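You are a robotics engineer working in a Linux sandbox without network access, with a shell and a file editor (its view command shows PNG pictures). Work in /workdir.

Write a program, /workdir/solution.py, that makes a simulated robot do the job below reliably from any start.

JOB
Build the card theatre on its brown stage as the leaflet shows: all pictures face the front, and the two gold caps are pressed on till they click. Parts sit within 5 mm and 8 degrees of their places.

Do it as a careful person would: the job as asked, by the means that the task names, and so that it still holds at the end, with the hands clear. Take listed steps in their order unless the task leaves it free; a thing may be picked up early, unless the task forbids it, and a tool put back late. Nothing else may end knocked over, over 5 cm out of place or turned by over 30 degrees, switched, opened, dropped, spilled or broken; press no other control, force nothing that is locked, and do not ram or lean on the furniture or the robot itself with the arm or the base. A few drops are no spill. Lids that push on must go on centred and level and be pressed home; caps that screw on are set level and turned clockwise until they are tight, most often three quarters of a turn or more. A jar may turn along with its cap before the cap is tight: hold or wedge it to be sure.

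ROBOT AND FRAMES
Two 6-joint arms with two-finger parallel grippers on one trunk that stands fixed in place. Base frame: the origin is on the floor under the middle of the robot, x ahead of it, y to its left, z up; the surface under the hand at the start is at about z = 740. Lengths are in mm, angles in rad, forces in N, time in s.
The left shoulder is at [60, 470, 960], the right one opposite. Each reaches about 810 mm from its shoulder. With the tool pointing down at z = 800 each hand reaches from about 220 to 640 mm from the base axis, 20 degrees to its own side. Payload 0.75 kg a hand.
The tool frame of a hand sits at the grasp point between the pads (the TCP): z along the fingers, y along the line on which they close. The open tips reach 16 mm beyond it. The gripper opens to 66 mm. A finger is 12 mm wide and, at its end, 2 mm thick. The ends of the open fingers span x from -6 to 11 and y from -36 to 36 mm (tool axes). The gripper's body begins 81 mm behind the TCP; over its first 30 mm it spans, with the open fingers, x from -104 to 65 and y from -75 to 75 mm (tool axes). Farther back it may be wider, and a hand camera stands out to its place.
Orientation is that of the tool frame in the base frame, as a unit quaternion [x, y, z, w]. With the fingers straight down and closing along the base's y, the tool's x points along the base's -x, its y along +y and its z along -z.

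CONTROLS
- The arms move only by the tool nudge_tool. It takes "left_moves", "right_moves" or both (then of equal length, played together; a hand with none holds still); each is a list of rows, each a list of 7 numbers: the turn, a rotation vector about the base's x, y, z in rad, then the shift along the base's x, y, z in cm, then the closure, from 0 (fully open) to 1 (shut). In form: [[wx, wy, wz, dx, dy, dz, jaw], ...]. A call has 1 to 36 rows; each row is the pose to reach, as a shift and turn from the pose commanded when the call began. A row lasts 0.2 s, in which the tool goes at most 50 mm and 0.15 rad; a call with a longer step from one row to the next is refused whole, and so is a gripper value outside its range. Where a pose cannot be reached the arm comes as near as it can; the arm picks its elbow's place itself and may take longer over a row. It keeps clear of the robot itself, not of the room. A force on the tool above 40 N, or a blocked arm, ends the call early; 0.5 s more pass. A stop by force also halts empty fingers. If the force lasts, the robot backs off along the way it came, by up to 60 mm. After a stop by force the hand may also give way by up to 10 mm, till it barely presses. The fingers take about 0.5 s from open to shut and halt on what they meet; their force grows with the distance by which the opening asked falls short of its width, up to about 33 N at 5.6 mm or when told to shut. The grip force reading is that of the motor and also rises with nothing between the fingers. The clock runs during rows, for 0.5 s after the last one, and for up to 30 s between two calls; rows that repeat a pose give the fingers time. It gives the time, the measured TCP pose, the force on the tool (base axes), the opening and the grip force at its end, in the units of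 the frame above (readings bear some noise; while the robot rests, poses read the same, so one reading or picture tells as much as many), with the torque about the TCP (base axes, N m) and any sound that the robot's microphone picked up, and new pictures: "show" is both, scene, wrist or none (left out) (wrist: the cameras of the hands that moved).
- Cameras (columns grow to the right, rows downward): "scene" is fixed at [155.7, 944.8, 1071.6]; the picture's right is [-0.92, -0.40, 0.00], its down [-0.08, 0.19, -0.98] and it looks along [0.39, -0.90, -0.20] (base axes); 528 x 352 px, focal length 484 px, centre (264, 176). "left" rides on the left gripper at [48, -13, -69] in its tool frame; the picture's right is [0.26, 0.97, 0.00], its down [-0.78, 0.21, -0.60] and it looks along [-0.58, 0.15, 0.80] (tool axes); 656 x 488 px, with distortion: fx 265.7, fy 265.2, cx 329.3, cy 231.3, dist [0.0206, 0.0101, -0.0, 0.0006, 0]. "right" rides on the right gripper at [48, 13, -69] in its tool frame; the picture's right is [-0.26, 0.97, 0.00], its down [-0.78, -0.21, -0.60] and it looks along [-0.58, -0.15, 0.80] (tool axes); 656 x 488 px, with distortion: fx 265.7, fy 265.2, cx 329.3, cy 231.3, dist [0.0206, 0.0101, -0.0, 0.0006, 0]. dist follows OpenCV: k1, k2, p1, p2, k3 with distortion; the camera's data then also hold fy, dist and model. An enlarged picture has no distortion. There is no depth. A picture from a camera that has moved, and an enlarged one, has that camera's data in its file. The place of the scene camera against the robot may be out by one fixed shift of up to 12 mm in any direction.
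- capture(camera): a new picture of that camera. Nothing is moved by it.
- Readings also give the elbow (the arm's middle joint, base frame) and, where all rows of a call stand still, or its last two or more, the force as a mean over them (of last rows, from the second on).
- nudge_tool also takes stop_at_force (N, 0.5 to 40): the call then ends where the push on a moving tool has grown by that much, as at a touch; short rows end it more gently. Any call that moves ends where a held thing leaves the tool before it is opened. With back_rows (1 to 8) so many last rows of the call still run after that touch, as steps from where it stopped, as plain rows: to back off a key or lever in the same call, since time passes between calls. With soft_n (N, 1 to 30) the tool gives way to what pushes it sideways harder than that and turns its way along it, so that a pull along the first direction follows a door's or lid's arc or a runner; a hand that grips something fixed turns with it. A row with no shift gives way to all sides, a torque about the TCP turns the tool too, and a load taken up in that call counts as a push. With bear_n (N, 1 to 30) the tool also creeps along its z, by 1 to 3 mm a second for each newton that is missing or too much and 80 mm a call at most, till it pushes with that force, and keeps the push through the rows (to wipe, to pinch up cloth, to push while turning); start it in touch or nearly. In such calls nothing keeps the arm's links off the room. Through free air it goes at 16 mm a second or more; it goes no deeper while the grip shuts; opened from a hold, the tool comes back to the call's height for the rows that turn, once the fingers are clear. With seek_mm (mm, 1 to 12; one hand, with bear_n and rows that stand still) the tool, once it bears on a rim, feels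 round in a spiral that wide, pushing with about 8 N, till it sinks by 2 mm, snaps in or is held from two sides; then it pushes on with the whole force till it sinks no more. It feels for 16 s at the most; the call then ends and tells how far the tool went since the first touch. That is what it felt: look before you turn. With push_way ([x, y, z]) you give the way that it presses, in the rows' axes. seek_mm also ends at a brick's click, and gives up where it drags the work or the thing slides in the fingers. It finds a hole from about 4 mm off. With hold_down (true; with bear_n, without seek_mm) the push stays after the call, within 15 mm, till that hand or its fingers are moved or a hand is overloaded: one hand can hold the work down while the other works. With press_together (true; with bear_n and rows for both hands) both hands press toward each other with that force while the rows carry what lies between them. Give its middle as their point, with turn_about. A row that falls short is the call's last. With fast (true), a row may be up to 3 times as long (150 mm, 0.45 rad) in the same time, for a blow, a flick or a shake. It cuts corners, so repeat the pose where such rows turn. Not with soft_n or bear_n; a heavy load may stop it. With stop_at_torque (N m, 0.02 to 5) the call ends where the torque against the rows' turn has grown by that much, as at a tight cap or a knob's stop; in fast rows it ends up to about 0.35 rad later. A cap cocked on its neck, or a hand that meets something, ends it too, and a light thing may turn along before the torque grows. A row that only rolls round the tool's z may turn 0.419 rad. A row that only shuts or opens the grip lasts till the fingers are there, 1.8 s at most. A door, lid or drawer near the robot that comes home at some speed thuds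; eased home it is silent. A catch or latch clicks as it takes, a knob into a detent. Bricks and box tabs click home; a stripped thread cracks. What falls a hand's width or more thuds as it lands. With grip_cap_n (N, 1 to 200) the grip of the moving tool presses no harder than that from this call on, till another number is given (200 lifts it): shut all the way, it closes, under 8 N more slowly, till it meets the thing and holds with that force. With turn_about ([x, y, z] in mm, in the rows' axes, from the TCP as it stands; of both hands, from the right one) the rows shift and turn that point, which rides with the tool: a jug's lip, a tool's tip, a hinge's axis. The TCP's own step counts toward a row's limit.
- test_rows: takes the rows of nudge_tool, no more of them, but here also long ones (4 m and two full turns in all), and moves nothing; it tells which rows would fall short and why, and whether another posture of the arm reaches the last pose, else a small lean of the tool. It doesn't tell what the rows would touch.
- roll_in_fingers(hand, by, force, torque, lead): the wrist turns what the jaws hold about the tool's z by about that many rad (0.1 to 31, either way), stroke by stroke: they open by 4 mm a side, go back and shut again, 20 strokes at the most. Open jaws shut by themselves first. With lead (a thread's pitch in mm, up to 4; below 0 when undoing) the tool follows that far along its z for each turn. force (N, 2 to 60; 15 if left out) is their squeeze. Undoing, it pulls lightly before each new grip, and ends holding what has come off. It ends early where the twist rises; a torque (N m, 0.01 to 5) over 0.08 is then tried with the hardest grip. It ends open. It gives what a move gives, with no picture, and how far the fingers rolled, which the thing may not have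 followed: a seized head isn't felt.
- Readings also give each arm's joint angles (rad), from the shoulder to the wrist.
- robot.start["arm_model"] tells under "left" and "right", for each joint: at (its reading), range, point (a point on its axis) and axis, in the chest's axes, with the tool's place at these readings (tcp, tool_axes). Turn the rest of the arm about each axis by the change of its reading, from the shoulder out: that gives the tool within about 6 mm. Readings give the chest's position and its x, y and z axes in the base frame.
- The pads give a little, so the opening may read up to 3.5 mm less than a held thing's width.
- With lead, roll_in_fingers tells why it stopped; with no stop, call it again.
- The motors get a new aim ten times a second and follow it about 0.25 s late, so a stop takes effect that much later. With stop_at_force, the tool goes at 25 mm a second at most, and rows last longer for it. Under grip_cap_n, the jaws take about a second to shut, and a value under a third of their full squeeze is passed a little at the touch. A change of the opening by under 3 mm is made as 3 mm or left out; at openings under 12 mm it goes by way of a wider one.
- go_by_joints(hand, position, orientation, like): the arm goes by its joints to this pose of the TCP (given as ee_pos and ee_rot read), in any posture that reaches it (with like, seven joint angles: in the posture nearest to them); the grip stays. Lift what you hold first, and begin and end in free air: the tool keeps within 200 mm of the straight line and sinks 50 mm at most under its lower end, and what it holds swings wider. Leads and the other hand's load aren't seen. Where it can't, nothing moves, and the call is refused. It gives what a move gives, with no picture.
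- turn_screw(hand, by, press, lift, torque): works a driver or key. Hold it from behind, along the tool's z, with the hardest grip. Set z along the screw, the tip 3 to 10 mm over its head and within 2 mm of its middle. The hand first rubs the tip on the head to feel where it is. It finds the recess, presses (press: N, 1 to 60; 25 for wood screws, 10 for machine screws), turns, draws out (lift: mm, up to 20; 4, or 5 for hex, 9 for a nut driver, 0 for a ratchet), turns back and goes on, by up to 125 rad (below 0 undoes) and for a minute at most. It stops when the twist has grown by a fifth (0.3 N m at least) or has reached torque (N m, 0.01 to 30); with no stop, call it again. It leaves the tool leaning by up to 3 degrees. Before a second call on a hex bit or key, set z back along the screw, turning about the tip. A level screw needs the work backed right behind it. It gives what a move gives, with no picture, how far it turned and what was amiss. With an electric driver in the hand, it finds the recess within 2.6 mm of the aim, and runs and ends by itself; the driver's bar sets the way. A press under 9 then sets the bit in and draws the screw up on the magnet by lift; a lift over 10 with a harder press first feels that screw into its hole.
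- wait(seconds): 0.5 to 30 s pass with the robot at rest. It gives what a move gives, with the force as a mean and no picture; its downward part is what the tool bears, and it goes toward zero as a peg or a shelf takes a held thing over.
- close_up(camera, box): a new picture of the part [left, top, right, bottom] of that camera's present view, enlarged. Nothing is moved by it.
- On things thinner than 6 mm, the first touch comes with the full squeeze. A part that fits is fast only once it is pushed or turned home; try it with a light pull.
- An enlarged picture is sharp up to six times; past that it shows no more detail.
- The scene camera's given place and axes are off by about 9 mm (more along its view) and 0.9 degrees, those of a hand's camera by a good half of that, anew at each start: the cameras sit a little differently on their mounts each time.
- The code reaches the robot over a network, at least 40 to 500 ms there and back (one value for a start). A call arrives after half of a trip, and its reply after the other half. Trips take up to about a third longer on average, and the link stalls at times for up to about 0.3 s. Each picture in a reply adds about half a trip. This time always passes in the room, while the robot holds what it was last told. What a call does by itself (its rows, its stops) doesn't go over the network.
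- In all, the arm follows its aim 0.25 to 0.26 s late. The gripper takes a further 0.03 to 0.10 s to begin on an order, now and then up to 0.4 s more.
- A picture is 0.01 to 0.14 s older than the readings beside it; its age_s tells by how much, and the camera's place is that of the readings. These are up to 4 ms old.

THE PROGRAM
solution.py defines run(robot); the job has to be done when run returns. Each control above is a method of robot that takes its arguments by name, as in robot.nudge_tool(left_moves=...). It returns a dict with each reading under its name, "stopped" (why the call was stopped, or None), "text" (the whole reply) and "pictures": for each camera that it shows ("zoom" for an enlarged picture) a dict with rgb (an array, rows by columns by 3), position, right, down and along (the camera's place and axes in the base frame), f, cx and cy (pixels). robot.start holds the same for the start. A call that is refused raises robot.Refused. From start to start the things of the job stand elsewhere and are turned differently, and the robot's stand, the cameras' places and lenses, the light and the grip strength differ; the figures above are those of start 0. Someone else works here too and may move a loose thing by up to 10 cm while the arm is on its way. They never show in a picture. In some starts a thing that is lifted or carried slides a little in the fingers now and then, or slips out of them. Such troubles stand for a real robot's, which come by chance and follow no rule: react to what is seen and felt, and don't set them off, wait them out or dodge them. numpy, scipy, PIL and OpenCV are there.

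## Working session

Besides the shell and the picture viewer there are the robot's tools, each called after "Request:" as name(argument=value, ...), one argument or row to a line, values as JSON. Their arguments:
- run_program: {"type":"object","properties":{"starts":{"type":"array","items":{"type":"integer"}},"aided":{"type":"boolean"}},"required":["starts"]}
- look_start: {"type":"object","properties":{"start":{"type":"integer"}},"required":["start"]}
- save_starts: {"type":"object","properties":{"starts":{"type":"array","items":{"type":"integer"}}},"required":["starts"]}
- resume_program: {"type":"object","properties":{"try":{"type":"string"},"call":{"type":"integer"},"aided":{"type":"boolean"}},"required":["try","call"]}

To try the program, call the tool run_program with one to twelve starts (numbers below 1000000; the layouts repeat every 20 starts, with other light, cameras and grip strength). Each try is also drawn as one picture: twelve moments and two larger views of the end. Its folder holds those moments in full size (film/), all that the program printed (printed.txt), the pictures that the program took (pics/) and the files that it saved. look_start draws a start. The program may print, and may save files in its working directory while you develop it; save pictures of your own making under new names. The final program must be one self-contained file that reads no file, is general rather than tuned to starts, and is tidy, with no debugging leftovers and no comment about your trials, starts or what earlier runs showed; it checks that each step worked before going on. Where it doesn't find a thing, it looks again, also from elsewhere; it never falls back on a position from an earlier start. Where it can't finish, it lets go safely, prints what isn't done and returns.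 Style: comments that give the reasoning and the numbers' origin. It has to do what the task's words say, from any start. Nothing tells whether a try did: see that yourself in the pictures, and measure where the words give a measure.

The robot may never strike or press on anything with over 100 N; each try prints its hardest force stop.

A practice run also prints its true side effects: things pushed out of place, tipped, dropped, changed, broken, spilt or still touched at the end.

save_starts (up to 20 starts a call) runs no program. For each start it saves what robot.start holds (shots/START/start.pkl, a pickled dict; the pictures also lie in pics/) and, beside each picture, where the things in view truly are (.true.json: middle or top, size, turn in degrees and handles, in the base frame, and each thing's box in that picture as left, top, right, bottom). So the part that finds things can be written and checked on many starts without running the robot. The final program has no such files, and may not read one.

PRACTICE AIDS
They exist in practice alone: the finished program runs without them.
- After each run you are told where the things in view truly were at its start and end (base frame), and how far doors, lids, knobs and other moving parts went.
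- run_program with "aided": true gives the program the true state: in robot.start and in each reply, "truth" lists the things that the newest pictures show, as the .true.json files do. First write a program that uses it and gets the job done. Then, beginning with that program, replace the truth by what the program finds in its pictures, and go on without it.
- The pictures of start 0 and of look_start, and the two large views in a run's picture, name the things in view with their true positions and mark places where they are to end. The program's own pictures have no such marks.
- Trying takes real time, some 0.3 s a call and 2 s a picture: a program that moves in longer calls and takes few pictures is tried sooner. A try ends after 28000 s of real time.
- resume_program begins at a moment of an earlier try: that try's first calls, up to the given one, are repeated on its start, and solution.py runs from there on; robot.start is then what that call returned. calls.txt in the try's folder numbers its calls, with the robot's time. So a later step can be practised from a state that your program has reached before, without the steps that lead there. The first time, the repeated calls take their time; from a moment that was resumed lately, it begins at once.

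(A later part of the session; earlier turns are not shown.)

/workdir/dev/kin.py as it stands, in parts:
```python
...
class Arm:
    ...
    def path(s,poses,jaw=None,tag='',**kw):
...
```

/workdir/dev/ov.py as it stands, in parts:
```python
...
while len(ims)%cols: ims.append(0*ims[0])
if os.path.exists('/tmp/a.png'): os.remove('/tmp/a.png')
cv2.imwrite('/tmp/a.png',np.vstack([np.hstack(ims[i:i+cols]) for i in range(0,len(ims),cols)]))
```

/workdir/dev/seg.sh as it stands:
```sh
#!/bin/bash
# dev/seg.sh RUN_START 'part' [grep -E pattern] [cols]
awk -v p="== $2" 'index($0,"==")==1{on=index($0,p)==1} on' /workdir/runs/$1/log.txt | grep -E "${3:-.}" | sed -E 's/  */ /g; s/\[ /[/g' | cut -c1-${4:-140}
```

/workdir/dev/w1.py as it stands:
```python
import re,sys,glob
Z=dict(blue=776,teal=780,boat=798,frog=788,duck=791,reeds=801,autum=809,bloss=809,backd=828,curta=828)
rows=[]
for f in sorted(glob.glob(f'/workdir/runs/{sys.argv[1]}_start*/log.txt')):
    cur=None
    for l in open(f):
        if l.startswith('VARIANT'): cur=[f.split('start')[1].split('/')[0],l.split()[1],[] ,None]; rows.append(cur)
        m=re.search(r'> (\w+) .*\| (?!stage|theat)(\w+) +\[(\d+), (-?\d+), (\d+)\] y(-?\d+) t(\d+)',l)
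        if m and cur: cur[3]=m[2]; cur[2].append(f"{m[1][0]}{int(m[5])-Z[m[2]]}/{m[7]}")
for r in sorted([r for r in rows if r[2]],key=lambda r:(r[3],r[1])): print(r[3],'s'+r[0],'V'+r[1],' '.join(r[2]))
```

Request:
run_program(
  starts=[2,3,4,12,0,11,16,22],
  aided=true,
)

```text
start 2: the program ran to its end; ended at 1267 s after 812 calls; force stops 0; side effects: none; picture: runs/042_start2/film.png
truly, at the start (base frame, mm): blue waves card middle [490.0, 252.0, 775.0], turned -90.0 degrees; teal waves card middle [490.0, -277.0, 779.0], turned -90.0 degrees; duck figure middle [490.0, 139.0, 790.0], turned -90.0 degrees; reeds card middle [545.0, 147.0, 800.0], turned -90.0 degrees; reeds card middle [545.0, -277.0, 800.0], turned -90.0 degrees; blossom tree middle [543.0, 247.0, 808.0], turned -90.0 degrees; autumn tree middle [543.0, -377.0, 808.0], turned -90.0 degrees; backdrop middle [708.0, 207.0, 827.0], turned -90.0 degrees; curtain arch middle [713.0, -337.0, 827.0], turned -90.0 degrees; roof rail middle [600.0, 207.0, 773.0], turned -90.0 degrees; roof rail middle [600.0, -337.0, 773.0], turned -90.0 degrees; purple bunting card middle [655.0, 207.0, 779.0], turned -90.0 degrees; cream bunting card middle [655.0, -337.0, 779.0], turned -90.0 degrees; footlight cap middle [460.0, 27.0, 765.0], turned 95.0 degrees; footlight cap middle [475.0, -138.0, 765.0], turned 69.0 degrees; theatre board middle [600.0, -65.0, 757.0], turned -90.0 degrees
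truly, at the end (base frame, mm): blue waves card middle [588.0, -64.0, 776.0], turned -90.0 degrees; teal waves card middle [650.0, -65.0, 780.0], turned -90.0 degrees; duck figure middle [609.0, -45.0, 791.0], turned -90.0 degrees; frog figure middle [608.0, -94.0, 788.0], turned -90.0 degrees; boat figure middle [671.0, -72.0, 798.0], turned -90.0 degrees; reeds card middle [629.0, -6.0, 801.0], turned -90.0 degrees; reeds card middle [629.0, -123.0, 801.0], turned -90.0 degrees; blossom tree middle [670.0, -14.0, 809.0], turned -90.0 degrees; autumn tree middle [669.0, -123.0, 809.0], turned -90.0 degrees; backdrop middle [692.0, -65.0, 828.0], turned -90.0 degrees; curtain arch middle [566.0, -64.0, 828.0], turned -90.0 degrees; roof rail middle [630.0, 13.0, 891.0], turned -1.0 degrees; roof rail middle [629.0, -142.0, 891.0], turned 179.0 degrees; purple bunting card middle [650.0, -63.0, 892.0], turned -90.0 degrees; cream bunting card middle [608.0, -63.0, 892.0], turned -90.0 degrees; footlight cap middle [540.0, -29.0, 776.0], turned 74.0 degrees
Trying again: the left cap is no longer where it was
Trying again: the blue waves is no longer where it was
Trying again: the left hand has no free way
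Trying again: the left hand missed the backdrop

start 3: the program ran to its end; ended at 505 s after 333 calls; force stops 0; side effects: none; picture: runs/042_start3/film.png
truly, at the start (base frame, mm): blue waves card middle [490.0, 352.0, 775.0], turned -90.0 degrees; teal waves card middle [490.0, -177.0, 779.0], turned -90.0 degrees; duck figure middle [490.0, 239.0, 790.0], turned -90.0 degrees; frog figure middle [490.0, -257.0, 787.0], turned -90.0 degrees; boat figure middle [490.0, -317.0, 797.0], turned -90.0 degrees; reeds card middle [545.0, 247.0, 800.0], turned -90.0 degrees; reeds card middle [545.0, -177.0, 800.0], turned -90.0 degrees; blossom tree middle [543.0, 347.0, 808.0], turned -90.0 degrees; autumn tree middle [543.0, -277.0, 808.0], turned -90.0 degrees; backdrop middle [708.0, 307.0, 827.0], turned -90.0 degrees; curtain arch middle [713.0, -237.0, 827.0], turned -90.0 degrees; roof rail middle [600.0, 307.0, 773.0], turned -90.0 degrees; roof rail middle [600.0, -237.0, 773.0], turned -90.0 degrees; purple bunting card middle [655.0, 307.0, 779.0], turned -90.0 degrees; cream bunting card middle [655.0, -237.0, 779.0], turned -90.0 degrees; footlight cap middle [475.0, 119.0, 765.0], turned -90.0 degrees
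truly, at the end (base frame, mm): blue waves card middle [589.0, 35.0, 776.0], turned -90.0 degrees; teal waves card middle [652.0, 35.0, 780.0], turned -90.0 degrees; duck figure middle [490.0, 239.0, 790.0], turned -90.0 degrees; frog figure middle [490.0, -257.0, 787.0], turned -90.0 degrees; boat figure middle [490.0, -317.0, 797.0], turned -90.0 degrees; reeds card middle [545.0, 247.0, 800.0], turned -90.0 degrees; reeds card middle [545.0, -177.0, 800.0], turned -90.0 degrees; blossom tree middle [543.0, 347.0, 808.0], turned -90.0 degrees; autumn tree middle [543.0, -277.0, 808.0], turned -90.0 degrees; backdrop middle [708.0, 307.0, 827.0], turned -90.0 degrees; curtain arch middle [713.0, -237.0, 827.0], turned -90.0 degrees; roof rail middle [600.0, 307.0, 773.0], turned -90.0 degrees; roof rail middle [600.0, -237.0, 773.0], turned -90.0 degrees; purple bunting card middle [655.0, 307.0, 779.0], turned -90.0 degrees; cream bunting card middle [655.0, -237.0, 779.0], turned -90.0 degrees; footlight cap middle [541.0, 70.0, 776.0], turned -108.0 degrees
Trying again: the left cap doesn't click
Trying again: the boat is no longer where it was
Trying again: the boat is no longer where it was
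Trying again: the boat is no longer where it was
Trying again: the boat is no longer where it was

start 4: the program ran to its end; ended at 719 s after 463 calls; force stops 4, the hardest at 40 N; side effects: none; picture: runs/042_start4/film.png
truly, at the start (base frame, mm): blue waves card middle [490.0, 352.0, 775.0], turned -90.0 degrees; teal waves card middle [490.0, -177.0, 779.0], turned -90.0 degrees; duck figure middle [490.0, 239.0, 790.0], turned -90.0 degrees; frog figure middle [490.0, -257.0, 787.0], turned -90.0 degrees; boat figure middle [490.0, -317.0, 797.0], turned -90.0 degrees; reeds card middle [545.0, 247.0, 800.0], turned -90.0 degrees; reeds card middle [545.0, -177.0, 800.0], turned -90.0 degrees; blossom tree middle [543.0, 347.0, 808.0], turned -90.0 degrees; autumn tree middle [543.0, -277.0, 808.0], turned -90.0 degrees; backdrop middle [708.0, 307.0, 827.0], turned -90.0 degrees; curtain arch middle [713.0, -237.0, 827.0], turned -90.0 degrees; roof rail middle [600.0, 307.0, 773.0], turned -90.0 degrees; roof rail middle [600.0, -237.0, 773.0], turned -90.0 degrees; purple bunting card middle [655.0, 307.0, 779.0], turned -90.0 degrees; cream bunting card middle [655.0, -237.0, 779.0], turned -90.0 degrees; footlight cap middle [476.0, 68.0, 765.0], turned 57.0 degrees
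truly, at the end (base frame, mm): blue waves card middle [589.0, 35.0, 776.0], turned -90.0 degrees; teal waves card middle [652.0, 36.0, 780.0], turned -90.0 degrees; duck figure middle [610.0, 55.0, 791.0], turned -90.0 degrees; frog figure middle [610.0, 5.0, 788.0], turned -90.0 degrees; boat figure middle [673.0, 27.0, 798.0], turned -90.0 degrees; reeds card middle [551.0, 244.0, 801.0], turned -90.0 degrees; reeds card middle [545.0, -177.0, 800.0], turned -90.0 degrees; blossom tree middle [546.0, 347.0, 808.0], turned -90.0 degrees; autumn tree middle [545.0, -277.0, 808.0], turned -90.0 degrees; backdrop middle [714.0, 307.0, 827.0], turned -90.0 degrees; curtain arch middle [714.0, -237.0, 827.0], turned -90.0 degrees; roof rail middle [601.0, 307.0, 773.0], turned -90.0 degrees; roof rail middle [600.0, -237.0, 773.0], turned -90.0 degrees; purple bunting card middle [656.0, 307.0, 779.0], turned -90.0 degrees; cream bunting card middle [655.0, -237.0, 779.0], turned -90.0 degrees; footlight cap middle [541.0, 70.0, 776.0], turned 58.0 degrees
Trying again: the left cap doesn't click
Trying again: the left arm was stopped: stopped in row 2 (left hand): the force on the tool passed its limit at 40 N (the readings are from after the stop); the commanded pose is now the measured one
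Trying again: the left arm was stopped: stopped in row 2 (left hand): the force on the tool passed its limit at 40 N (the readings are from after the stop); the commanded pose is now the measured one
Trying again: the left arm was stopped: stopped in row 2 (left hand): the force on the tool passed its limit at 40 N (the readings are from after the stop); the commanded pose is now the measured one
Trying again: the left hand missed the left reeds

start 12: the program ran to its end; ended at 760 s after 453 calls; force stops 0; side effects: none; picture: runs/042_start12/film.png
truly, at the start (base frame, mm): blue waves card middle [490.0, 352.0, 775.0], turned -90.0 degrees; teal waves card middle [490.0, -177.0, 779.0], turned -90.0 degrees; duck figure middle [490.0, 239.0, 790.0], turned -90.0 degrees; frog figure middle [490.0, -257.0, 787.0], turned -90.0 degrees; boat figure middle [490.0, -317.0, 797.0], turned -90.0 degrees; reeds card middle [545.0, 247.0, 800.0], turned -90.0 degrees; reeds card middle [545.0, -177.0, 800.0], turned -90.0 degrees; blossom tree middle [543.0, 347.0, 808.0], turned -90.0 degrees; autumn tree middle [543.0, -277.0, 808.0], turned -90.0 degrees; backdrop middle [708.0, 307.0, 827.0], turned -90.0 degrees; curtain arch middle [713.0, -237.0, 827.0], turned -90.0 degrees; roof rail middle [600.0, 307.0, 773.0], turned -90.0 degrees; roof rail middle [600.0, -237.0, 773.0], turned -90.0 degrees; purple bunting card middle [655.0, 307.0, 779.0], turned -90.0 degrees; cream bunting card middle [655.0, -237.0, 779.0], turned -90.0 degrees; footlight cap middle [460.0, 75.0, 765.0], turned -153.0 degrees
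truly, at the end (base frame, mm): blue waves card middle [589.0, 35.0, 776.0], turned -90.0 degrees; teal waves card middle [652.0, 35.0, 780.0], turned -90.0 degrees; duck figure middle [490.0, 239.0, 790.0], turned -90.0 degrees; boat figure middle [677.0, 24.0, 804.0], turned -90.0 degrees; reeds card middle [545.0, 247.0, 800.0], turned -90.0 degrees; reeds card middle [545.0, -177.0, 800.0], turned -90.0 degrees; blossom tree middle [543.0, 347.0, 808.0], turned -90.0 degrees; autumn tree middle [543.0, -277.0, 808.0], turned -90.0 degrees; backdrop middle [708.0, 307.0, 827.0], turned -90.0 degrees; curtain arch middle [713.0, -237.0, 827.0], turned -90.0 degrees; roof rail middle [600.0, 307.0, 773.0], turned -90.0 degrees; roof rail middle [600.0, -237.0, 773.0], turned -90.0 degrees; purple bunting card middle [655.0, 307.0, 779.0], turned -90.0 degrees; cream bunting card middle [655.0, -237.0, 779.0], turned -90.0 degrees; footlight cap middle [541.0, 1.0, 776.0], turned -92.0 degrees; theatre stage middle [616.0, 36.0, 765.0], turned -90.0 degrees
Trying again: the boat isn't in its place
Trying again: the boat isn't to be seen
Trying again: the boat isn't to be seen
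Trying again: the boat isn't to be seen

start 0: the program ran to its end; ended at 1675 s after 1154 calls; force stops 1, the hardest at 40 N; side effects: none; picture: runs/042_start0/film.png
truly, at the start (base frame, mm): blue waves card middle [440.0, 402.0, 775.0], turned -90.0 degrees; teal waves card middle [440.0, -127.0, 779.0], turned -90.0 degrees; duck figure middle [440.0, 289.0, 790.0], turned -90.0 degrees; frog figure middle [440.0, -207.0, 787.0], turned -90.0 degrees; boat figure middle [440.0, -267.0, 797.0], turned -90.0 degrees; reeds card middle [495.0, 297.0, 800.0], turned -90.0 degrees; reeds card middle [495.0, -127.0, 800.0], turned -90.0 degrees; blossom tree middle [493.0, 397.0, 808.0], turned -90.0 degrees; autumn tree middle [493.0, -227.0, 808.0], turned -90.0 degrees; backdrop middle [658.0, 357.0, 827.0], turned -90.0 degrees; curtain arch middle [663.0, -187.0, 827.0], turned -90.0 degrees; roof rail middle [550.0, 357.0, 773.0], turned -90.0 degrees; roof rail middle [550.0, -187.0, 773.0], turned -90.0 degrees; purple bunting card middle [605.0, 357.0, 779.0], turned -90.0 degrees; cream bunting card middle [605.0, -187.0, 779.0], turned -90.0 degrees; footlight cap middle [407.0, 178.0, 765.0], turned -80.0 degrees
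truly, at the end (base frame, mm): blue waves card middle [538.0, 84.0, 776.0], turned -90.0 degrees; teal waves card middle [601.0, 84.0, 780.0], turned -90.0 degrees; duck figure middle [559.0, 103.0, 791.0], turned -90.0 degrees; frog figure middle [559.0, 55.0, 788.0], turned -90.0 degrees; boat figure middle [622.0, 76.0, 798.0], turned -90.0 degrees; reeds card middle [580.0, 142.0, 801.0], turned -90.0 degrees; reeds card middle [579.0, 27.0, 801.0], turned -90.0 degrees; blossom tree middle [622.0, 134.0, 809.0], turned -90.0 degrees; autumn tree middle [620.0, 26.0, 809.0], turned -90.0 degrees; backdrop middle [643.0, 85.0, 828.0], turned -90.0 degrees; curtain arch middle [517.0, 84.0, 828.0], turned -90.0 degrees; roof rail middle [580.0, 7.0, 891.0], turned -180.0 degrees; roof rail middle [580.0, 163.0, 892.0], turned 0.0 degrees; purple bunting card middle [601.0, 83.0, 892.0], turned -90.0 degrees; cream bunting card middle [559.0, 84.0, 892.0], turned -90.0 degrees; footlight cap middle [490.0, 119.0, 776.0], turned -77.0 degrees
Trying again: the frog isn't to be seen in the fingers
Trying again: the left arm was stopped: stopped in row 10 (left hand): the force on the tool passed its limit at 40 N (the readings are from after the stop); the commanded pose is now the measured one
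Trying again: the right reeds doesn't go in
Trying again: the right rail doesn't go in

start 11: the program ran to its end; ended at 789 s after 582 calls; force stops 1, the hardest at 40 N; side effects: none; picture: runs/042_start11/film.png
truly, at the start (base frame, mm): blue waves card middle [440.0, 252.0, 775.0], turned -90.0 degrees; teal waves card middle [440.0, -277.0, 779.0], turned -90.0 degrees; duck figure middle [440.0, 139.0, 790.0], turned -90.0 degrees; frog figure middle [440.0, -357.0, 787.0], turned -90.0 degrees; boat figure middle [440.0, -417.0, 797.0], turned -90.0 degrees; reeds card middle [495.0, 147.0, 800.0], turned -90.0 degrees; reeds card middle [495.0, -277.0, 800.0], turned -90.0 degrees; blossom tree middle [493.0, 247.0, 808.0], turned -90.0 degrees; autumn tree middle [493.0, -377.0, 808.0], turned -90.0 degrees; backdrop middle [658.0, 207.0, 827.0], turned -90.0 degrees; curtain arch middle [663.0, -337.0, 827.0], turned -90.0 degrees; roof rail middle [550.0, 207.0, 773.0], turned -90.0 degrees; roof rail middle [550.0, -337.0, 773.0], turned -90.0 degrees; purple bunting card middle [605.0, 207.0, 779.0], turned -90.0 degrees; cream bunting card middle [605.0, -337.0, 779.0], turned -90.0 degrees; footlight cap middle [417.0, -22.0, 765.0], turned 55.0 degrees
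truly, at the end (base frame, mm): blue waves card middle [539.0, -65.0, 776.0], turned -90.0 degrees; teal waves card middle [602.0, -64.0, 780.0], turned -90.0 degrees; duck figure middle [560.0, -45.0, 791.0], turned -90.0 degrees; frog figure middle [560.0, -94.0, 788.0], turned -91.0 degrees; boat figure middle [623.0, -72.0, 798.0], turned -90.0 degrees; reeds card middle [579.0, -6.0, 801.0], turned -90.0 degrees; reeds card middle [497.0, -271.0, 802.0], turned -90.0 degrees; blossom tree middle [495.0, 247.0, 808.0], turned -90.0 degrees; autumn tree middle [495.0, -377.0, 808.0], turned -90.0 degrees; backdrop middle [660.0, 207.0, 827.0], turned -90.0 degrees; curtain arch middle [664.0, -337.0, 827.0], turned -90.0 degrees; roof rail middle [550.0, 207.0, 773.0], turned -90.0 degrees; roof rail middle [550.0, -337.0, 773.0], turned -90.0 degrees; purple bunting card middle [605.0, 207.0, 779.0], turned -90.0 degrees; cream bunting card middle [605.0, -337.0, 779.0], turned -90.0 degrees; footlight cap middle [491.0, -29.0, 776.0], turned 54.0 degrees
Trying again: the left hand missed the left reeds
Trying again: the left hand missed the left reeds
Trying again: the left hand missed the left reeds
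Trying again: the right arm was stopped: stopped in row 2 (right hand): the force on the tool passed its limit at 40 N (the readings are from after the stop); the commanded pose is now the measured one
Trying again: the right reeds is no longer where it was
Trying again: the right reeds isn't to be seen
Trying again: the right reeds isn't to be seen

start 16: the program ran to its end; ended at 958 s after 733 calls; force stops 0; side effects: none; picture: runs/042_start16/film.png
truly, at the start (base frame, mm): blue waves card middle [440.0, 302.0, 775.0], turned -90.0 degrees; teal waves card middle [440.0, -227.0, 779.0], turned -90.0 degrees; duck figure middle [440.0, 189.0, 790.0], turned -90.0 degrees; frog figure middle [440.0, -307.0, 787.0], turned -90.0 degrees; boat figure middle [440.0, -367.0, 797.0], turned -90.0 degrees; reeds card middle [495.0, 197.0, 800.0], turned -90.0 degrees; reeds card middle [495.0, -227.0, 800.0], turned -90.0 degrees; autumn tree middle [493.0, -327.0, 808.0], turned -90.0 degrees; backdrop middle [658.0, 257.0, 827.0], turned -90.0 degrees; curtain arch middle [663.0, -287.0, 827.0], turned -90.0 degrees; roof rail middle [550.0, 257.0, 773.0], turned -90.0 degrees; roof rail middle [550.0, -287.0, 773.0], turned -90.0 degrees; purple bunting card middle [605.0, 257.0, 779.0], turned -90.0 degrees; cream bunting card middle [605.0, -287.0, 779.0], turned -90.0 degrees; footlight cap middle [425.0, 69.0, 765.0], turned -90.0 degrees; footlight cap middle [425.0, -99.0, 765.0], turned -90.0 degrees
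truly, at the end (base frame, mm): blue waves card middle [539.0, -16.0, 776.0], turned -90.0 degrees; teal waves card middle [602.0, -15.0, 780.0], turned -90.0 degrees; duck figure middle [559.0, 3.0, 791.0], turned -90.0 degrees; frog figure middle [559.0, -45.0, 788.0], turned -90.0 degrees; boat figure middle [621.0, -24.0, 798.0], turned -90.0 degrees; reeds card middle [579.0, 43.0, 801.0], turned -90.0 degrees; reeds card middle [579.0, -74.0, 801.0], turned -90.0 degrees; blossom tree middle [620.0, 35.0, 809.0], turned -90.0 degrees; autumn tree middle [620.0, -74.0, 809.0], turned -90.0 degrees; backdrop middle [644.0, -16.0, 828.0], turned -90.0 degrees; curtain arch middle [517.0, -16.0, 828.0], turned -90.0 degrees; roof rail middle [580.0, 62.0, 891.0], turned 0.0 degrees; roof rail middle [580.0, -94.0, 891.0], turned -180.0 degrees; purple bunting card middle [601.0, -16.0, 892.0], turned -90.0 degrees; cream bunting card middle [559.0, -15.0, 892.0], turned -90.0 degrees; footlight cap middle [490.0, 19.0, 776.0], turned -70.0 degrees

start 22: the program ran to its end; ended at 1132 s after 909 calls; force stops 1, the hardest at 40 N; side effects: th backdrop is still touched; picture: runs/042_start22/film.png
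truly, at the start (base frame, mm): blue waves card middle [490.0, 252.0, 775.0], turned -90.0 degrees; teal waves card middle [490.0, -277.0, 779.0], turned -90.0 degrees; duck figure middle [490.0, 140.0, 790.0], turned -90.0 degrees; frog figure middle [490.0, -357.0, 787.0], turned -90.0 degrees; reeds card middle [545.0, 147.0, 800.0], turned -90.0 degrees; reeds card middle [545.0, -277.0, 800.0], turned -90.0 degrees; blossom tree middle [543.0, 247.0, 808.0], turned -90.0 degrees; autumn tree middle [544.0, -377.0, 808.0], turned -90.0 degrees; backdrop middle [708.0, 207.0, 827.0], turned -90.0 degrees; curtain arch middle [713.0, -337.0, 827.0], turned -90.0 degrees; roof rail middle [600.0, 207.0, 773.0], turned -90.0 degrees; roof rail middle [600.0, -337.0, 773.0], turned -90.0 degrees; purple bunting card middle [655.0, 207.0, 779.0], turned -90.0 degrees; cream bunting card middle [655.0, -337.0, 779.0], turned -90.0 degrees; footlight cap middle [460.0, 27.0, 765.0], turned 95.0 degrees; footlight cap middle [475.0, -138.0, 765.0], turned 69.0 degrees
truly, at the end (base frame, mm): blue waves card middle [582.0, -63.0, 776.0], turned -88.0 degrees; teal waves card middle [644.0, -61.0, 780.0], turned -88.0 degrees; duck figure middle [602.0, -44.0, 791.0], turned -88.0 degrees; frog figure middle [604.0, -92.0, 788.0], turned -88.0 degrees; boat figure middle [666.0, -68.0, 798.0], turned -88.0 degrees; reeds card middle [621.0, -4.0, 801.0], turned -88.0 degrees; reeds card middle [626.0, -121.0, 801.0], turned -88.0 degrees; blossom tree middle [661.0, -11.0, 809.0], turned -88.0 degrees; autumn tree middle [665.0, -119.0, 809.0], turned -88.0 degrees; backdrop middle [677.0, -43.0, 838.0], turned -86.0 degrees; curtain arch middle [710.0, -334.0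, 827.0], turned -89.0 degrees; roof rail middle [591.0, 209.0, 773.0], turned -89.0 degrees; roof rail middle [597.0, -335.0, 773.0], turned -89.0 degrees; purple bunting card middle [646.0, 209.0, 779.0], turned -89.0 degrees; cream bunting card middle [652.0, -335.0, 779.0], turned -89.0 degrees; footlight cap middle [532.0, -31.0, 776.0], turned 94.0 degrees
Trying again: the left cap is no longer where it was
Trying again: the left hand has no free way
Trying again: the left hand missed the backdrop
Trying again: the left arm was stopped: stopped in row 8 (left hand): the force on the tool passed its limit at 40 N (the readings are from after the stop); the commanded pose is now the measured one
Trying again: the backdrop isn't to be seen in the fingers
Trying again: the backdrop doesn't go in
```

```bash
cd /workdir; python3 dev/w1.py 042 | sed 's/ V0//' | tr '\n' ';'; echo; dev/seg.sh 042_start4 'left reeds' '==|stand|steer|jaw|!!|loc' 130 | head -32
```

```text
autum s0 r7/17 o1/10 l0/3 g0/3;autum s16 r9/7 o0/3 l0/3 g0/3;autum s2 r7/14 o1/9 l0/3 g0/3;autum s22 r8/16 o1/10 l0/5 g0/0;backd s0 r7/7 o0/3 l0/3 g0/3;backd s16 r8/8 o1/3 l0/3 g0/3;backd s2 r8/15 o8/15 l0/3 g0/3;bloss s16 r8/7 o0/3 l0/3 g0/3;bloss s2 r6/30 o3/33 l0/0 g0/0;bloss s22 r6/30 o4/30 l0/0 g0/0;blue s11 r10/12 o0/0 l0/0 g0/0;blue s12 r9/8 o0/0 l0/0 g0/0;blue s3 r7/6 o0/0 l0/0 g0/0;boat s0 r9/9 o0/1 l0/1 g0/0;boat s11 r9/10 o0/6 l0/3 g0/3;boat s12 r7/36 o3/46 l3/41 g6/29;boat s16 r8/19 o0/11 l0/3 g0/3;boat s2 r10/25 o0/17 l0/3 g0/3;boat s22 r9/24 o1/16 l0/3 g0/3;boat s4 r10/31 o5/35 l0/0 g0/0;duck s2 r13/8 o1/1 l1/3 g1/3;duck s22 r11/9 o1/3 l1/3 g1/3;duck s4 r8/5 o1/1 l0/0 g0/0;frog s0 r9/12 o0/5 l0/1 g0/0;frog s2 r11/4 o0/0 l0/0 g0/0;frog s4 r10/16 o0/10 l0/0 g0/0;reeds s0 r8/8 o0/3 l0/3 g0/3;reeds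 s11 r7/12 o0/9 l0/3 g0/3;reeds s16 r9/9 o3/4 l0/3 g0/3;reeds s16 r9/7 o0/2 l0/2 g0/2;reeds s2 r7/22 o2/21 l0/3 g0/0;reeds s2 r9/9 o3/4 l0/3 g0/3;reeds s22 r8/22 o2/14 l0/3 g0/3;reeds s22 r10/9 o4/4 l0/3 g0/3;teal s11 r9/9 o0/3 l0/3 g0/3;teal s12 r11/23 o0/0 l0/0 g0/0;teal s16 r10/19 o0/6 l0/0 g0/0;teal s2 r8/21 o0/9 l0/1 g0/0;teal s22 r10/22 o0/0 l0/0 g0/0;teal s3 r11/22 o0/3 l0/0 g0/0;teal s4 r12/21 o0/6 l0/0 g0/0;
== left reeds l t24 (4,55) a0 L11 c352 t583 real464
 loc l OK f266 n1 569 0.82 [0.1 -0.1 -0.5 -0.2 -0.1 -0. ] 
 stand left reeds #59 ev0.44 381 0.96 [0.1 0.3 0. -0.1 -1.1 0. ]
 steer l False 4 [-0.1 -1. 5.5 -0.2 -0.2 -0.2] s505 c361 t600 gap 13.3 F [-7.4, 3.2, 16.6]
 !! c366 606.9 stopped in row 2 (left hand): the force on the tool passed its limit at 40 N (the readings are from after the stop)
SETBACK the left arm was stopped: stopped in row 2 (left hand): the force on the tool passed its limit at 40 N (the readings are f
 jaw l 15.0 [-0.1 -0.2 0.1 0.1 -0.1 -0.1] c369 t610 gap 14.0 F [-3.3, 1.1, 1.6]
 jaw r 65.9 [-0. 0.1 0.3 0. -0. 0. ] c373 t615 gap 65.9 F [-1.5, -2.7, -0.7]
== left reeds l t24 (6,52) a0 L11 c374 t616 real488
 loc l OK f266 n1 588 0.80 [-0.3 -0.1 0.1 -0. -0. -0. ] 
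 stand left reeds #60 ev0.45 385 0.97 [0.1 0.4 0.1 -0. -0. 0.1]
 steer l False 4 [3.3 1.8 13. -0.7 -1. 0.4] s500 c383 t630 gap 13.0 F [-16.0, 8.5, 26.0]
 !! c385 633.2 stopped in row 2 (left hand): the force on the tool passed its limit at 40 N (the readings are from after the stop)
SETBACK the left arm was stopped: stopped in row 2 (left hand): the force on the tool passed its limit at 40 N (the readings are f
 jaw l 15.0 [-0.3 -0.1 0.1 0. 0. -0.1] c388 t637 gap 14.0 F [-4.0, 2.2, 1.9]
 jaw r 65.9 [-0.1 0. 0.2 -0. -0. -0. ] c392 t641 gap 65.9 F [-0.8, -1.5, -0.8]
== left reeds l t24 (6,52) a0 L11 c393 t642 real503
 loc l OK f266 n1 611 0.80 [-0.2 0.2 0. -0. -0. 0.1] 
 stand left reeds #61 ev0.51 384 0.97 [0.1 -0.3 0.1 0. -0. 0. ]
 steer l False 4 [4. 1.7 13.3 -0.8 -1. 0.3] s501 c402 t656 gap 13.7 F [-10.8, 7.5, 27.5]
 !! c404 659.5 stopped in row 2 (left hand): the force on the tool passed its limit at 40 N (the readings are from after the stop)
SETBACK the left arm was stopped: stopped in row 2 (left hand): the force on the tool passed its limit at 40 N (the readings are f
 jaw l 15.0 [-1.9 0.2 -0.2 0.1 0.5 -0.3] c407 t663 gap 15.1 F [-7.0, 1.6, -0.6]
 jaw r 65.9 [0. 0.1 0.2 0. -0. -0. ] c411 t668 gap 65.9 F [-0.5, -1.0, -0.5]
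== left reeds l t24 (1,58) a0 L11 c412 t669 real522
 loc l OK f266 n1 581 0.78 [-0.2 0.2 -0.2 -0. 0.1 -0. ] 
 stand left reeds #62 ev0.48 383 0.97 [-0.1 0.3 -0. -0.1 -0. 0. ]
 steer l False 4 [1.2 -0.1 5.9 -0.3 -0.4 0.1] s502 c421 t682 gap 13.7 F [-3.2, 3.1, 17.7]
 steer l False 4 [2.8 -2.1 17.1 -0.8 -1.1 0.1] s501 c426 t689 gap 13.3 F [-17.9, 8.7, 31.8]
 jaw l 0 [0.9 1.4 -12.6 0.4 0.4 -0. ] c427 t690 gap 0.0 F [-6.4, 3.4, 20.7]
 jaw l 15.0 [-4. -1. 0.2 -0. 0.8 -0.4] c430 t694 gap 13.0 F [-9.1, 3.1, 6.9]
 jaw r 65.9 [0. 0.1 0.3 0. -0. 0. ] c434 t699 gap 65.9 F [-4.0, -4.7, -1.5]
```

```bash
cd /workdir && dev/seg.sh 042_start11 'left reeds' '==|stand|steer|jaw l 0|!!' 130 | head -16;  dev/seg.sh 042_start11 'right reeds' '==|stand|steer|jaw r 0|!!' 130 | head -12; dev/seg.sh 042_start22 'backdrop' '==|stand|steer|jaw . 0|!!|SETB|held' 130 | head -30
```

```text
== left reeds l t32 (7,61) a0 L11 c287 t420 real359
 stand left reeds #56 ev0.46 382 0.97 [-0. -0.3 0.1 -0. 0.1 -0. ]
 steer l False 4 [1.1 -1.5 6.4 -0.6 -0.2 0.5] s482 c296 t435 gap 14.7 F [-4.7, 3.8, 15.0]
 steer l False 4 [2.5 -4.2 18. -1.4 -1.3 -0.1] s481 c301 t442 gap 14.1 F [-11.6, 5.9, 29.3]
 jaw l 0 [5.4 5.5 -4.2 0.3 -0.1 0.7] c302 t443 gap 0.0 F [-7.8, 4.9, 24.5]
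== left reeds l t32 (10,61) a0 L11 c310 t452 real383
 stand left reeds #57 ev0.40 387 0.98 [0. 0.5 0. 0. -0. 0.1]
 steer l False 4 [1.8 -0.4 5.4 -0.4 -0.6 -0.1] s481 c319 t465 gap 14.4 F [0.1, 2.3, 13.5]
 steer l False 4 [3.7 -4.2 17.2 -1.4 -1.2 0.1] s481 c324 t471 gap 14.1 F [-14.1, 9.2, 28.8]
 jaw l 0 [7.4 6.3 -1.1 0.1 -0.6 1.2] c325 t472 gap 0.0 F [-6.4, 6.4, 26.2]
== left reeds l t32 (7,61) a0 L11 c333 t481 real404
 stand left reeds #58 ev0.42 386 0.98 [0.2 -0.6 0. -0.1 -2.2 -0. ]
 steer l False 4 [3.1 0.1 6.6 -0.6 -0.7 -0. ] s481 c342 t494 gap 14.4 F [-1.7, 3.5, 13.2]
 steer l False 4 [5.2 -3.7 18.6 -1.5 -1.6 0.1] s480 c347 t501 gap 14.1 F [-9.8, 7.9, 31.1]
 jaw l 0 [5.1 3. -0.5 0. -0.7 0.8] c348 t502 gap 0.0 F [-0.7, 3.9, 26.5]
== left reeds l t32 (7,61) a0 L11 c356 t511 real425
== right reeds r t24 (9,49) a0 L1 c392 t566 real471
 stand right reeds #65 ev0.46 373 0.95 [0. 0.3 0.2 0. -1.1 0. ]
 steer r False 4 [-0.8 2.4 5.2 0.3 -0.1 0.2] s465 c401 t582 gap 13.4 F [-9.7, -2.3, 20.3]
 !! c404 585.7 stopped in row 2 (right hand): the force on the tool passed its limit at 40 N (the readings are from after the stop
SETBACK the right arm was stopped: stopped in row 2 (right hand): the force on the tool passed its limit at 40 N (the readings are
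== right reeds r t16 (-3,39) a0 L3 c412 t595 real491
 stand right reeds #66 ev0.21 143 0.36 [0.9 -0.1 0.3 -0.3 -5. -0.2]
== backdrop l t56 (27,122) a17 L35 > r t56 (-86,118) ainf L15 c474 t676 real596
 stand backdrop #79 ev0.50 342 0.94 [-0.1 -1. 0. -0.2 -2. 0.3]
 !! c479 687.7 None ['left hand out of reach, approached as far as the arm can: row 4 (row 4: joint 2 at its end (1 is at the shou
 steer l False 4 [-18.1 15.8 7.2 1.5 5.1 -5.1] s595 c483 t692 gap 22.2 F [19.5, -0.6, -2.5]
 !! c484 693.0 None ['left hand out of reach, approached as far as the arm can: row 2 (row 2: joint 2 at its end (1 is at the shou
 steer l False 4 [-22.7 19.8 10.3 2.3 6.3 -5.3] s592 c488 t697 gap 22.2 F [1.6, 0.3, -0.8]
 jaw l 0 [0.4 -0.2 2.3 -0. -0.3 -0.2] c489 t698 gap 0.0 F [4.5, -0.1, 0.8]
SETBACK the left hand missed the backdrop c489 grasp < take < fetch < build < persist < go < run < <module> < _run_code < _run_mod
== backdrop l t48 (31,120) a15 L34 > r t64 (-86,123) ainf L15 c497 t706 real614
 stand backdrop #80 ev0.58 354 0.89 [0.1 -0.2 0. -0. 4. -0. ]
 steer l True 2 [-0.5 0.1 -1.5 0.1 0.2 0.1] s597 c504 t719 gap 21.9 F [-0.6, 1.5, -2.9]
 steer l False 4 [0.8 -0.4 -3.7 -0.1 0.3 0.1] s602 c509 t724 gap 21.9 F [7.6, -1.4, -1.1]
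 jaw l 0 [-5.6 -1.2 -2.8 0.9 0.8 -1.3] c510 t725 gap 6.9 F [-17.9, 3.6, -0.4]
 !! c511 727.4 stopped in row 8 (left hand): the force on the tool passed its limit at 40 N (the readings are from after the stop)
SETBACK the left arm was stopped: stopped in row 8 (left hand): the force on the tool passed its limit at 40 N (the readings are f
 held #81 ev0.27 722 0.88 chg [-1.5 -3.2 4.5 -15.5 6. 4.3] off [10. 8.7 122. 42.3 12.1 122.3] rot [3.6 -37.9 11.5] c526 t752 gap 1
 steer l False 4 [8.4 4.6 25.5 9.2 4.6 26. ] [6.9 4.5 8.4 -0.2 -0.9 0.3] s594 c531 t760 gap 1.5 F [-8.9, 7.3, 3.5]
 held #84 ev0.18 189 0.37 chg [-3.8 -1.6 0.7 0.8 1. 0.2] off [9.4 4. 23.2 12. 4. 22.1] rot [0.4 -35.6 0.8] c535 t763 gap 1.5 F [6.
SETBACK the backdrop isn't to be seen in the fingers c535 measure < carry < build < persist < go < run < <module> < _run_code < _r
 held #85 ev0.26 532 0.92 chg [-1.4 -0.9 -0.7 -0.2 2.5 0.2] off [3.6 7.1 35.6 8.1 7.3 30.7] rot [2.1 -35. 1. ] c549 t780 gap 1.2 F
 steer l False 4 [11.5 11.8 22.1 15.6 11.8 22.6] [11.2 10.1 5.3 -0.2 -0.7 1.5] s587 c554 t786 gap 1.5 F [10.4, -2.9, 3.6]
 held #87 ev0.20 448 0.86 chg [-0.9 -0. 0.2 -0.6 -0.2 1.5] off [17. 9.6 23.9 20.3 9.6 26.4] rot [-0.6 -39.2 1.5] c558 t789 gap 1.2
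 steer l False 10 [15.3 14.9 17.1 20.3 15. 18.5] [15.6 12.6 12.3 -0.5 -1.6 1.9] s588 c568 t801 gap 2.1 F [8.5, 1.4, 9.3]
 held #89 ev0.23 408 0.89 chg [-0.2 -0. 0.2 0.1 -0.9 -0.2] off [21. 11.1 14.3 24.7 11.2 19. ] rot [-1.4 -37.7 1.9] c579 t811 gap 1
 held #91 ev0.23 451 0.93 chg [0.1 -0.2 0.1 0.6 -0. -1.1] off [21.7 10.3 11.4 26.5 10.5 17.7] rot [-1.8 -37.1 2.4] c583 t815 gap 1
 steer l False 10 [17.7 19.9 13.9 23.9 20. 15.3] [18.7 17. 9.5 -0.5 -1.4 2.3] s586 c593 t827 gap 1.5 F [3.9, 2.1, 7.0]
 held #93 ev0.22 401 0.89 chg [-0.8 -0. -0.6 -0.5 -0.2 0.7] off [23.1 16.7 13.4 28.3 16.8 14.8] rot [-0. -38.7 2. ] c604 t837 gap 
 held #95 ev0.24 397 0.91 chg [1.1 0.1 -0.3 0.6 0. -0.7] off [24.8 18.4 10.7 30.8 18.5 12.2] rot [0.1 -38.4 2.3] c608 t841 gap 1.2
 steer l False 10 [17.7 21.3 12.8 24.5 21.5 14.4] [19.5 18.3 8.8 -0.6 -1. 2.5] s587 c618 t853 gap 1.5 F [9.6, 2.3, 7.3]
 held #97 ev0.23 376 0.87 chg [-0.8 -0.1 0.3 -0.5 0.2 0.6] off [22.9 16.9 11.3 29.2 17. 13.5] rot [-0.2 -38.1 2.5] c629 t863 gap 1
```

```bash
cd /workdir && grep -h "out of reach" runs/042_start22/log.txt | head -1; grep -c "out of reach" runs/042_start*/log.txt; for s in 2 22; do grep -n -B4 -A1 "no free way" runs/042_start$s/log.txt | cut -c1-170; done; dev/seg.sh 042_start2 backdrop . 150 | head -6; dev/seg.sh 042_start3 boat 'loc|stand|==' | head -12;  dev/seg.sh 042_start2 blue 'loc|stand|==' | head -4
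```

```text
    !! c471 669.4 None ['left hand out of reach, approached as far as the arm can: row 25 (row 25: joint 6 at its end (1 is at the shoulder); short by 2.0 mm and 0.052 rad)']
runs/042_start0/log.txt:0
runs/042_start11/log.txt:0
runs/042_start12/log.txt:1
runs/042_start16/log.txt:0
runs/042_start2/log.txt:3
runs/042_start22/log.txt:3
runs/042_start3/log.txt:0
runs/042_start4/log.txt:0
211-       > go_str [-1.3 -1.4 54.9] g10.7 [ 7  2 -4]  | frog  [608, -94, 788] y-90 t0
212-      loc l OK f988 n1 296 0.81 [ 0.2 -0.1 -0.2  0.   0.   0.1] 
213-  BUILT frog #54 ev0.71 142 0.96 [-0.3  0.2 -0.3 -0.  -0.1 -0.1] c281
214-== duck l t40 (2,33) a0 L30 > r t56 (-8,50) a13 L7 c281 t428 real362
215:SETBACK the left hand has no free way c283 travel < take < fetch < build < persist < go < run < <module> < _run_code < _run_module_as
216-     jaw l 65.5 [-0.   0.   0.1 -0.  -0.   0. ] c286 t449 gap 65.5 F [1.3, -1.4, 1.3]
204-       > go_str [ 0.6 -0.8 53.5] g14.4 [14  5 -5] 
205-      loc l OK f994 n1 211 0.86 [ 0.1  0.1  0.1 -0.  -0.   0. ] 
206-  BUILT frog #50 ev0.58 138 0.95 [-0.2  0.6 -0.1 -0.1 -0.1 -0.2] c271
207-== duck l t40 (2,33) a0 L30 > r t56 (-8,50) a13 L8 c271 t369 real330
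208:SETBACK the left hand has no free way c273 travel < take < fetch < build < persist < go < run < <module> < _run_code < _run_module_as
209-     jaw l 65.7 [ 0.   0.1  0.1 -0.  -0.   0. ] c276 t389 gap 65.7 F [3.2, -0.8, 0.2]
== backdrop l t56 (38,122) a16 L32 > r t56 (-80,122) ainf L15 c482 t770 real651
 loc l OK f266 n1 475 0.75 [-0.4 -0.8 -0.2 0. -0. 0. ] 
 stand backdrop #83 ev0.38 331 0.90 [0.5 -0.4 0.7 -0.4 -1.8 0. ]
 !! c487 782.0 None ['left hand out of reach, approached as far as the arm can: row 5 (row 5: joint 2 at its end (1 is at the shoulder); short by 10.0
 steer l False 4 [-16.9 13.5 7.9 1.4 4.8 -4.3] s596 c491 t787 gap 22.6 F [10.0, 0.4, 0.0]
 !! c492 788.1 None ['left hand out of reach, approached as far as the arm can: row 2 (row 2: joint 2 at its end (1 is at the shoulder); short by 11.0
== boat r t40 (-2,58) a0 Linf > l t48 (8,44) ainf L31 c244 t366 real306
 loc r OK f266 n13 283 0.57 [0.2 -1.2 -0.1 -0. 0.1 0. ] #45
 stand boat #46 ev0.55 71 0.42 [-0.4 -1. 0. 0.1 4. -0.1]
 loc l OK f266 n1 619 0.77 [-0.4 -0.2 -0. 0. -0. 0.1] 
 loc r OK f266 n1 558 0.75 [-0.9 -0.2 -0.4 -0. 0. -0. ] 
 stand boat #47 ev0.61 149 0.90 [0. -0.6 0.1 -0. -0.2 -0.1]
== boat r t40 (-3,54) a0 Linf > l t48 (7,47) ainf L30 c264 t404 real334
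 loc r OK f266 n13 309 0.61 [0.6 1.3 -0.5 -0.1 -0. 0.1] #48
 stand boat #49 ev0.64 75 0.44 [-0.4 0.1 -0. -0. 3.4 0.1]
 loc l OK f266 n1 611 0.76 [0.1 -0.1 -0.1 0.1 -0. -0. ] 
 loc r OK f266 n1 564 0.75 [-0.6 -0.2 -0.1 0. -0. -0.1] 
 stand boat #50 ev0.60 142 0.86 [0.1 -0.2 0. -0.1 -0.5 -0.1]
== blue waves l t24 (6,20) a0 Linf > r t56 (-37,22) ainf L0 c107 t134 real126
 loc l OK f266 n13 374 0.56 [1.1 4.4 -0.4 0.6 -0. 0.3] #29
 stand blue waves #30 ev0.10 28 0.16 [0.3 1.6 -0.2 -0.2 -3.2 0.2]
 loc l OK f266 n1 541 0.78 [-0.9 -0.9 0.4 0.2 -0. -0. ] 
```

```bash
cd /workdir && grep -h "out of reach" runs/042_start*/log.txt | sed 's/.*can: //' ; cat > dev/mv.py <<'E'
import cv2,glob,numpy as np,sys,os
# mv.py cols width run:n run:n ...
cols,w=int(sys.argv[1]),int(sys.argv[2]); ims=[]
for a in sys.argv[3:]:
    r,n=a.split(':'); r=r.replace('_','_start')
    im=cv2.imread(glob.glob(f'/workdir/runs/{r}/ov/{int(n):03d}_*')[0])[:,:984][::-1,::-1]
    ims.append(cv2.resize(im,(w,w*488//656),interpolation=cv2.INTER_AREA))
while len(ims)%cols: ims.append(0*ims[0])
if os.path.exists('/tmp/a.png'): os.remove('/tmp/a.png')
cv2.imwrite('/tmp/a.png',np.vstack([np.hstack(ims[i:i+cols]) for i in range(0,len(ims),cols)]))
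E
python3 dev/mv.py 2 800 042_3:45 042_3:46 042_2:29 042_2:30
```

```text
row 20 (row 20: joint 6 at its end (1 is at the shoulder); short by 1.0 mm and 0.052 rad)']
row 25 (row 25: joint 6 at its end (1 is at the shoulder); short by 1.0 mm and 0.052 rad)']
row 5 (row 5: joint 2 at its end (1 is at the shoulder); short by 10.0 mm and 0.017 rad)']
row 2 (row 2: joint 2 at its end (1 is at the shoulder); short by 11.0 mm and 0.07 rad)']
row 25 (row 25: joint 6 at its end (1 is at the shoulder); short by 2.0 mm and 0.052 rad)']
row 4 (row 4: joint 2 at its end (1 is at the shoulder); short by 7.0 mm and 0.0 rad)']
row 2 (row 2: joint 2 at its end (1 is at the shoulder); short by 12.0 mm and 0.07 rad)']
```

View /tmp/a.png

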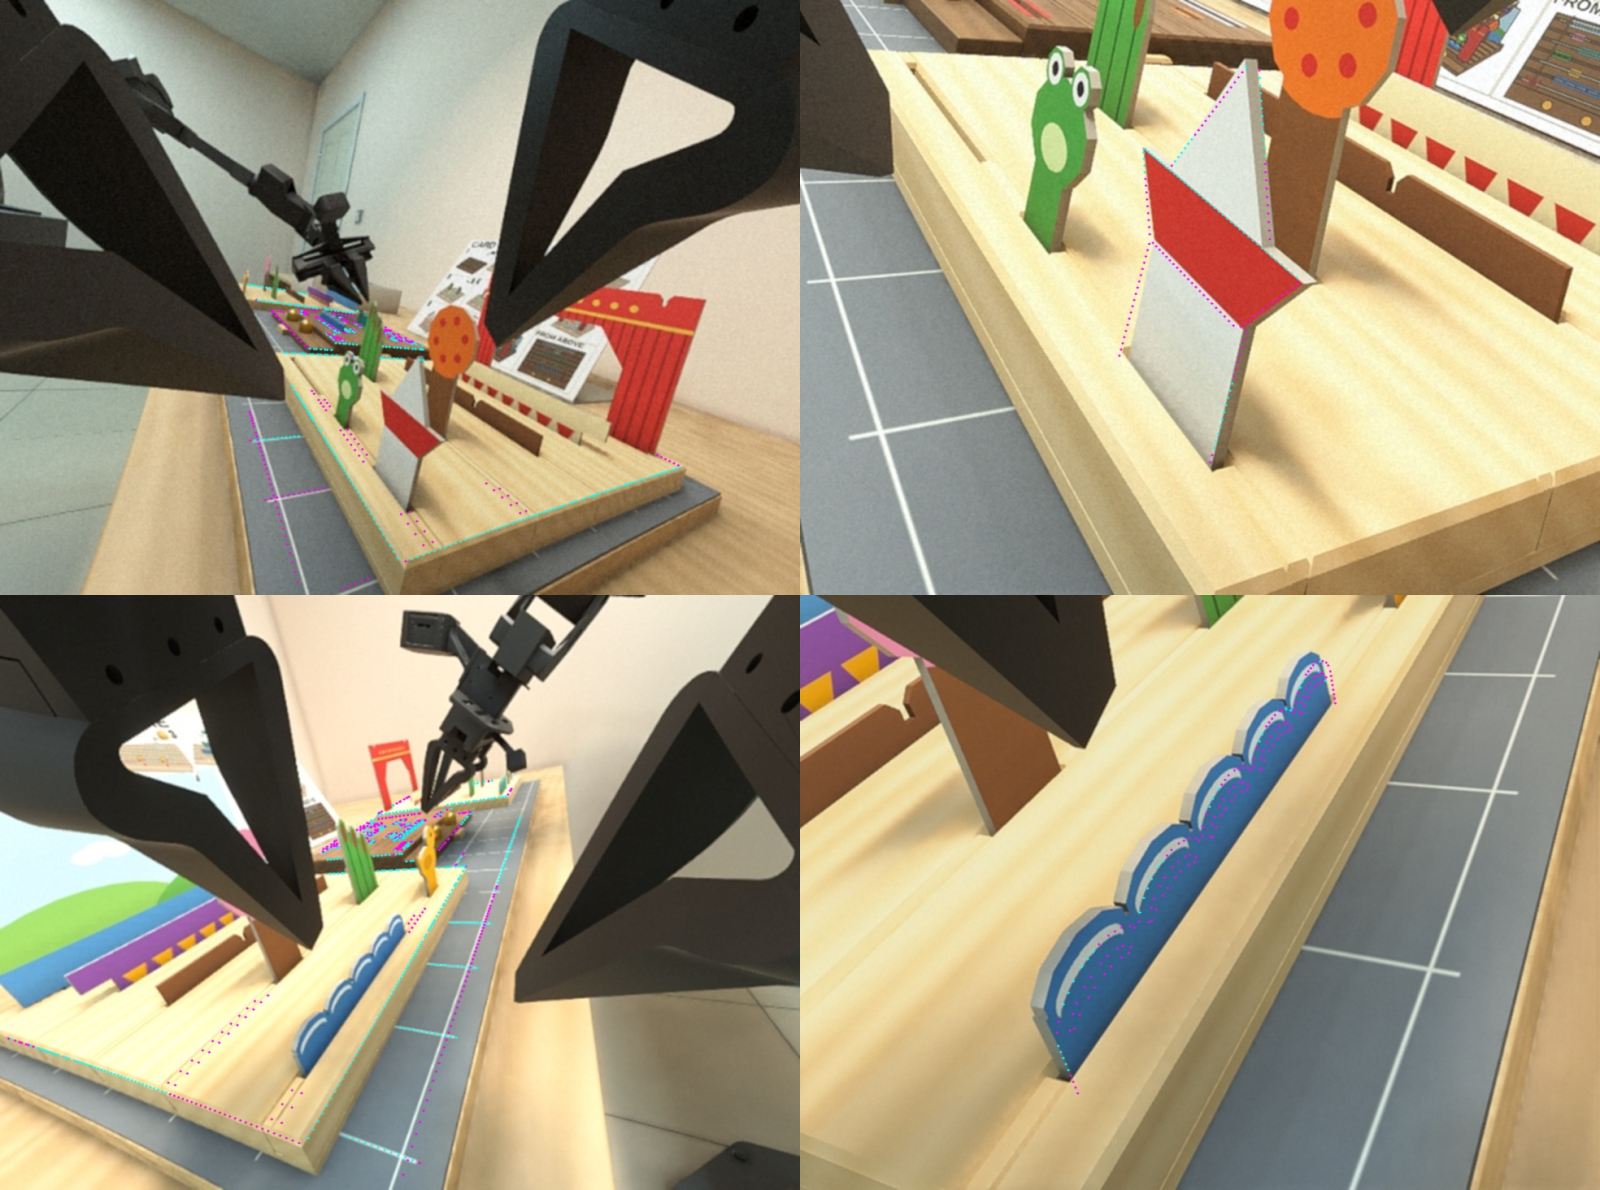

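```bash
cd /workdir && for s in 22 2 12; do grep -B3 -A3 "joint 6" runs/042_start$s/log.txt | sed -E 's/  */ /g' | cut -c1-120; echo; done
```

```text
 > relax [-44.4 2. 76.5] g1.2 [ 1 -1 0] | bloss [649, -14, 815] y-90 t30
 > open_t [-44.5 2.9 74.5] g21.3 [0 1 0] | bloss [649, -14, 813] y-90 t30
 jaw l 20.867875882928395 [-0.1 0.8 -1.9 0.2 0. 0. ] c470 t664 gap 21.3 F [-0.1, 1.3, 0.2]
 !! c471 669.4 None ['left hand out of reach, approached as far as the arm can: row 25 (row 25: joint 6 at its end (1 is
 > let_up [-17. 0. 72.9] g21.3 [-5 7 5] | bloss [672, -14, 809] y-90 t0
 > go_str [-34.7 -4.9 180.5] g21.3 [ 1 -1 -4] | bloss [672, -14, 809] y-90 t0
 loc r OK f870 n1 92 0.74 [-0.1 -0.1 -0.2 -0. 0. -0. ] 

 > relax [-44.7 2.1 75.7] g1.5 [ 5 -2 1] | bloss [648, -14, 815] y-91 t30
 > open_t [-45.4 1.3 76.1] g20.4 [-4 2 1] | bloss [646, -15, 812] y-92 t33
 jaw l 20.761897316240066 [-0.6 -0.7 0.3 -0.3 0.3 -0. ] c478 t756 gap 20.4 F [-3.6, 2.2, 0.9]
 !! c479 762.1 None ['left hand out of reach, approached as far as the arm can: row 25 (row 25: joint 6 at its end (1 is
 > let_up [-17.5 -0.3 73.8] g20.4 [-7 5 6] | bloss [672, -14, 809] y-90 t0
 > go_str [-32.9 -2.6 185. ] g20.4 [ 1 -1 -4] | bloss [672, -14, 809] y-90 t0
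 loc r OK f858 n1 89 0.72 [ 0. 0.1 0.2 0.1 -0. 0. ] 

 > relax [-25.7 7.4 37.9] g1.5 [-3 1 2] | boat [653, 28, 805] y-90 t36
 > open_t [-25.7 7.9 37.7] g16.5 [-13 7 2] | boat [652, 28, 801] y-90 t46
 jaw l 16.670918083980446 [-0. 0.4 -0.2 0.4 0.1 -0.1] c223 t416 gap 16.5 F [-13.4, 6.8, 2.4]
 !! c224 422.1 None ['left hand out of reach, approached as far as the arm can: row 20 (row 20: joint 6 at its end (1 is
 > let_up [-2.5 8.3 34.8] g16.3 [-2 5 9] | boat [670, 25, 801] y-90 t41
 > go_str [-5.8 2.8 69.2] g16.5 [ 8 -5 -7] | boat [677, 24, 804] y-90 t29
 loc r OK f1017 n1 304 0.94 [-0.1 0.1 -0.1 -0. 0. 0. ] 
```

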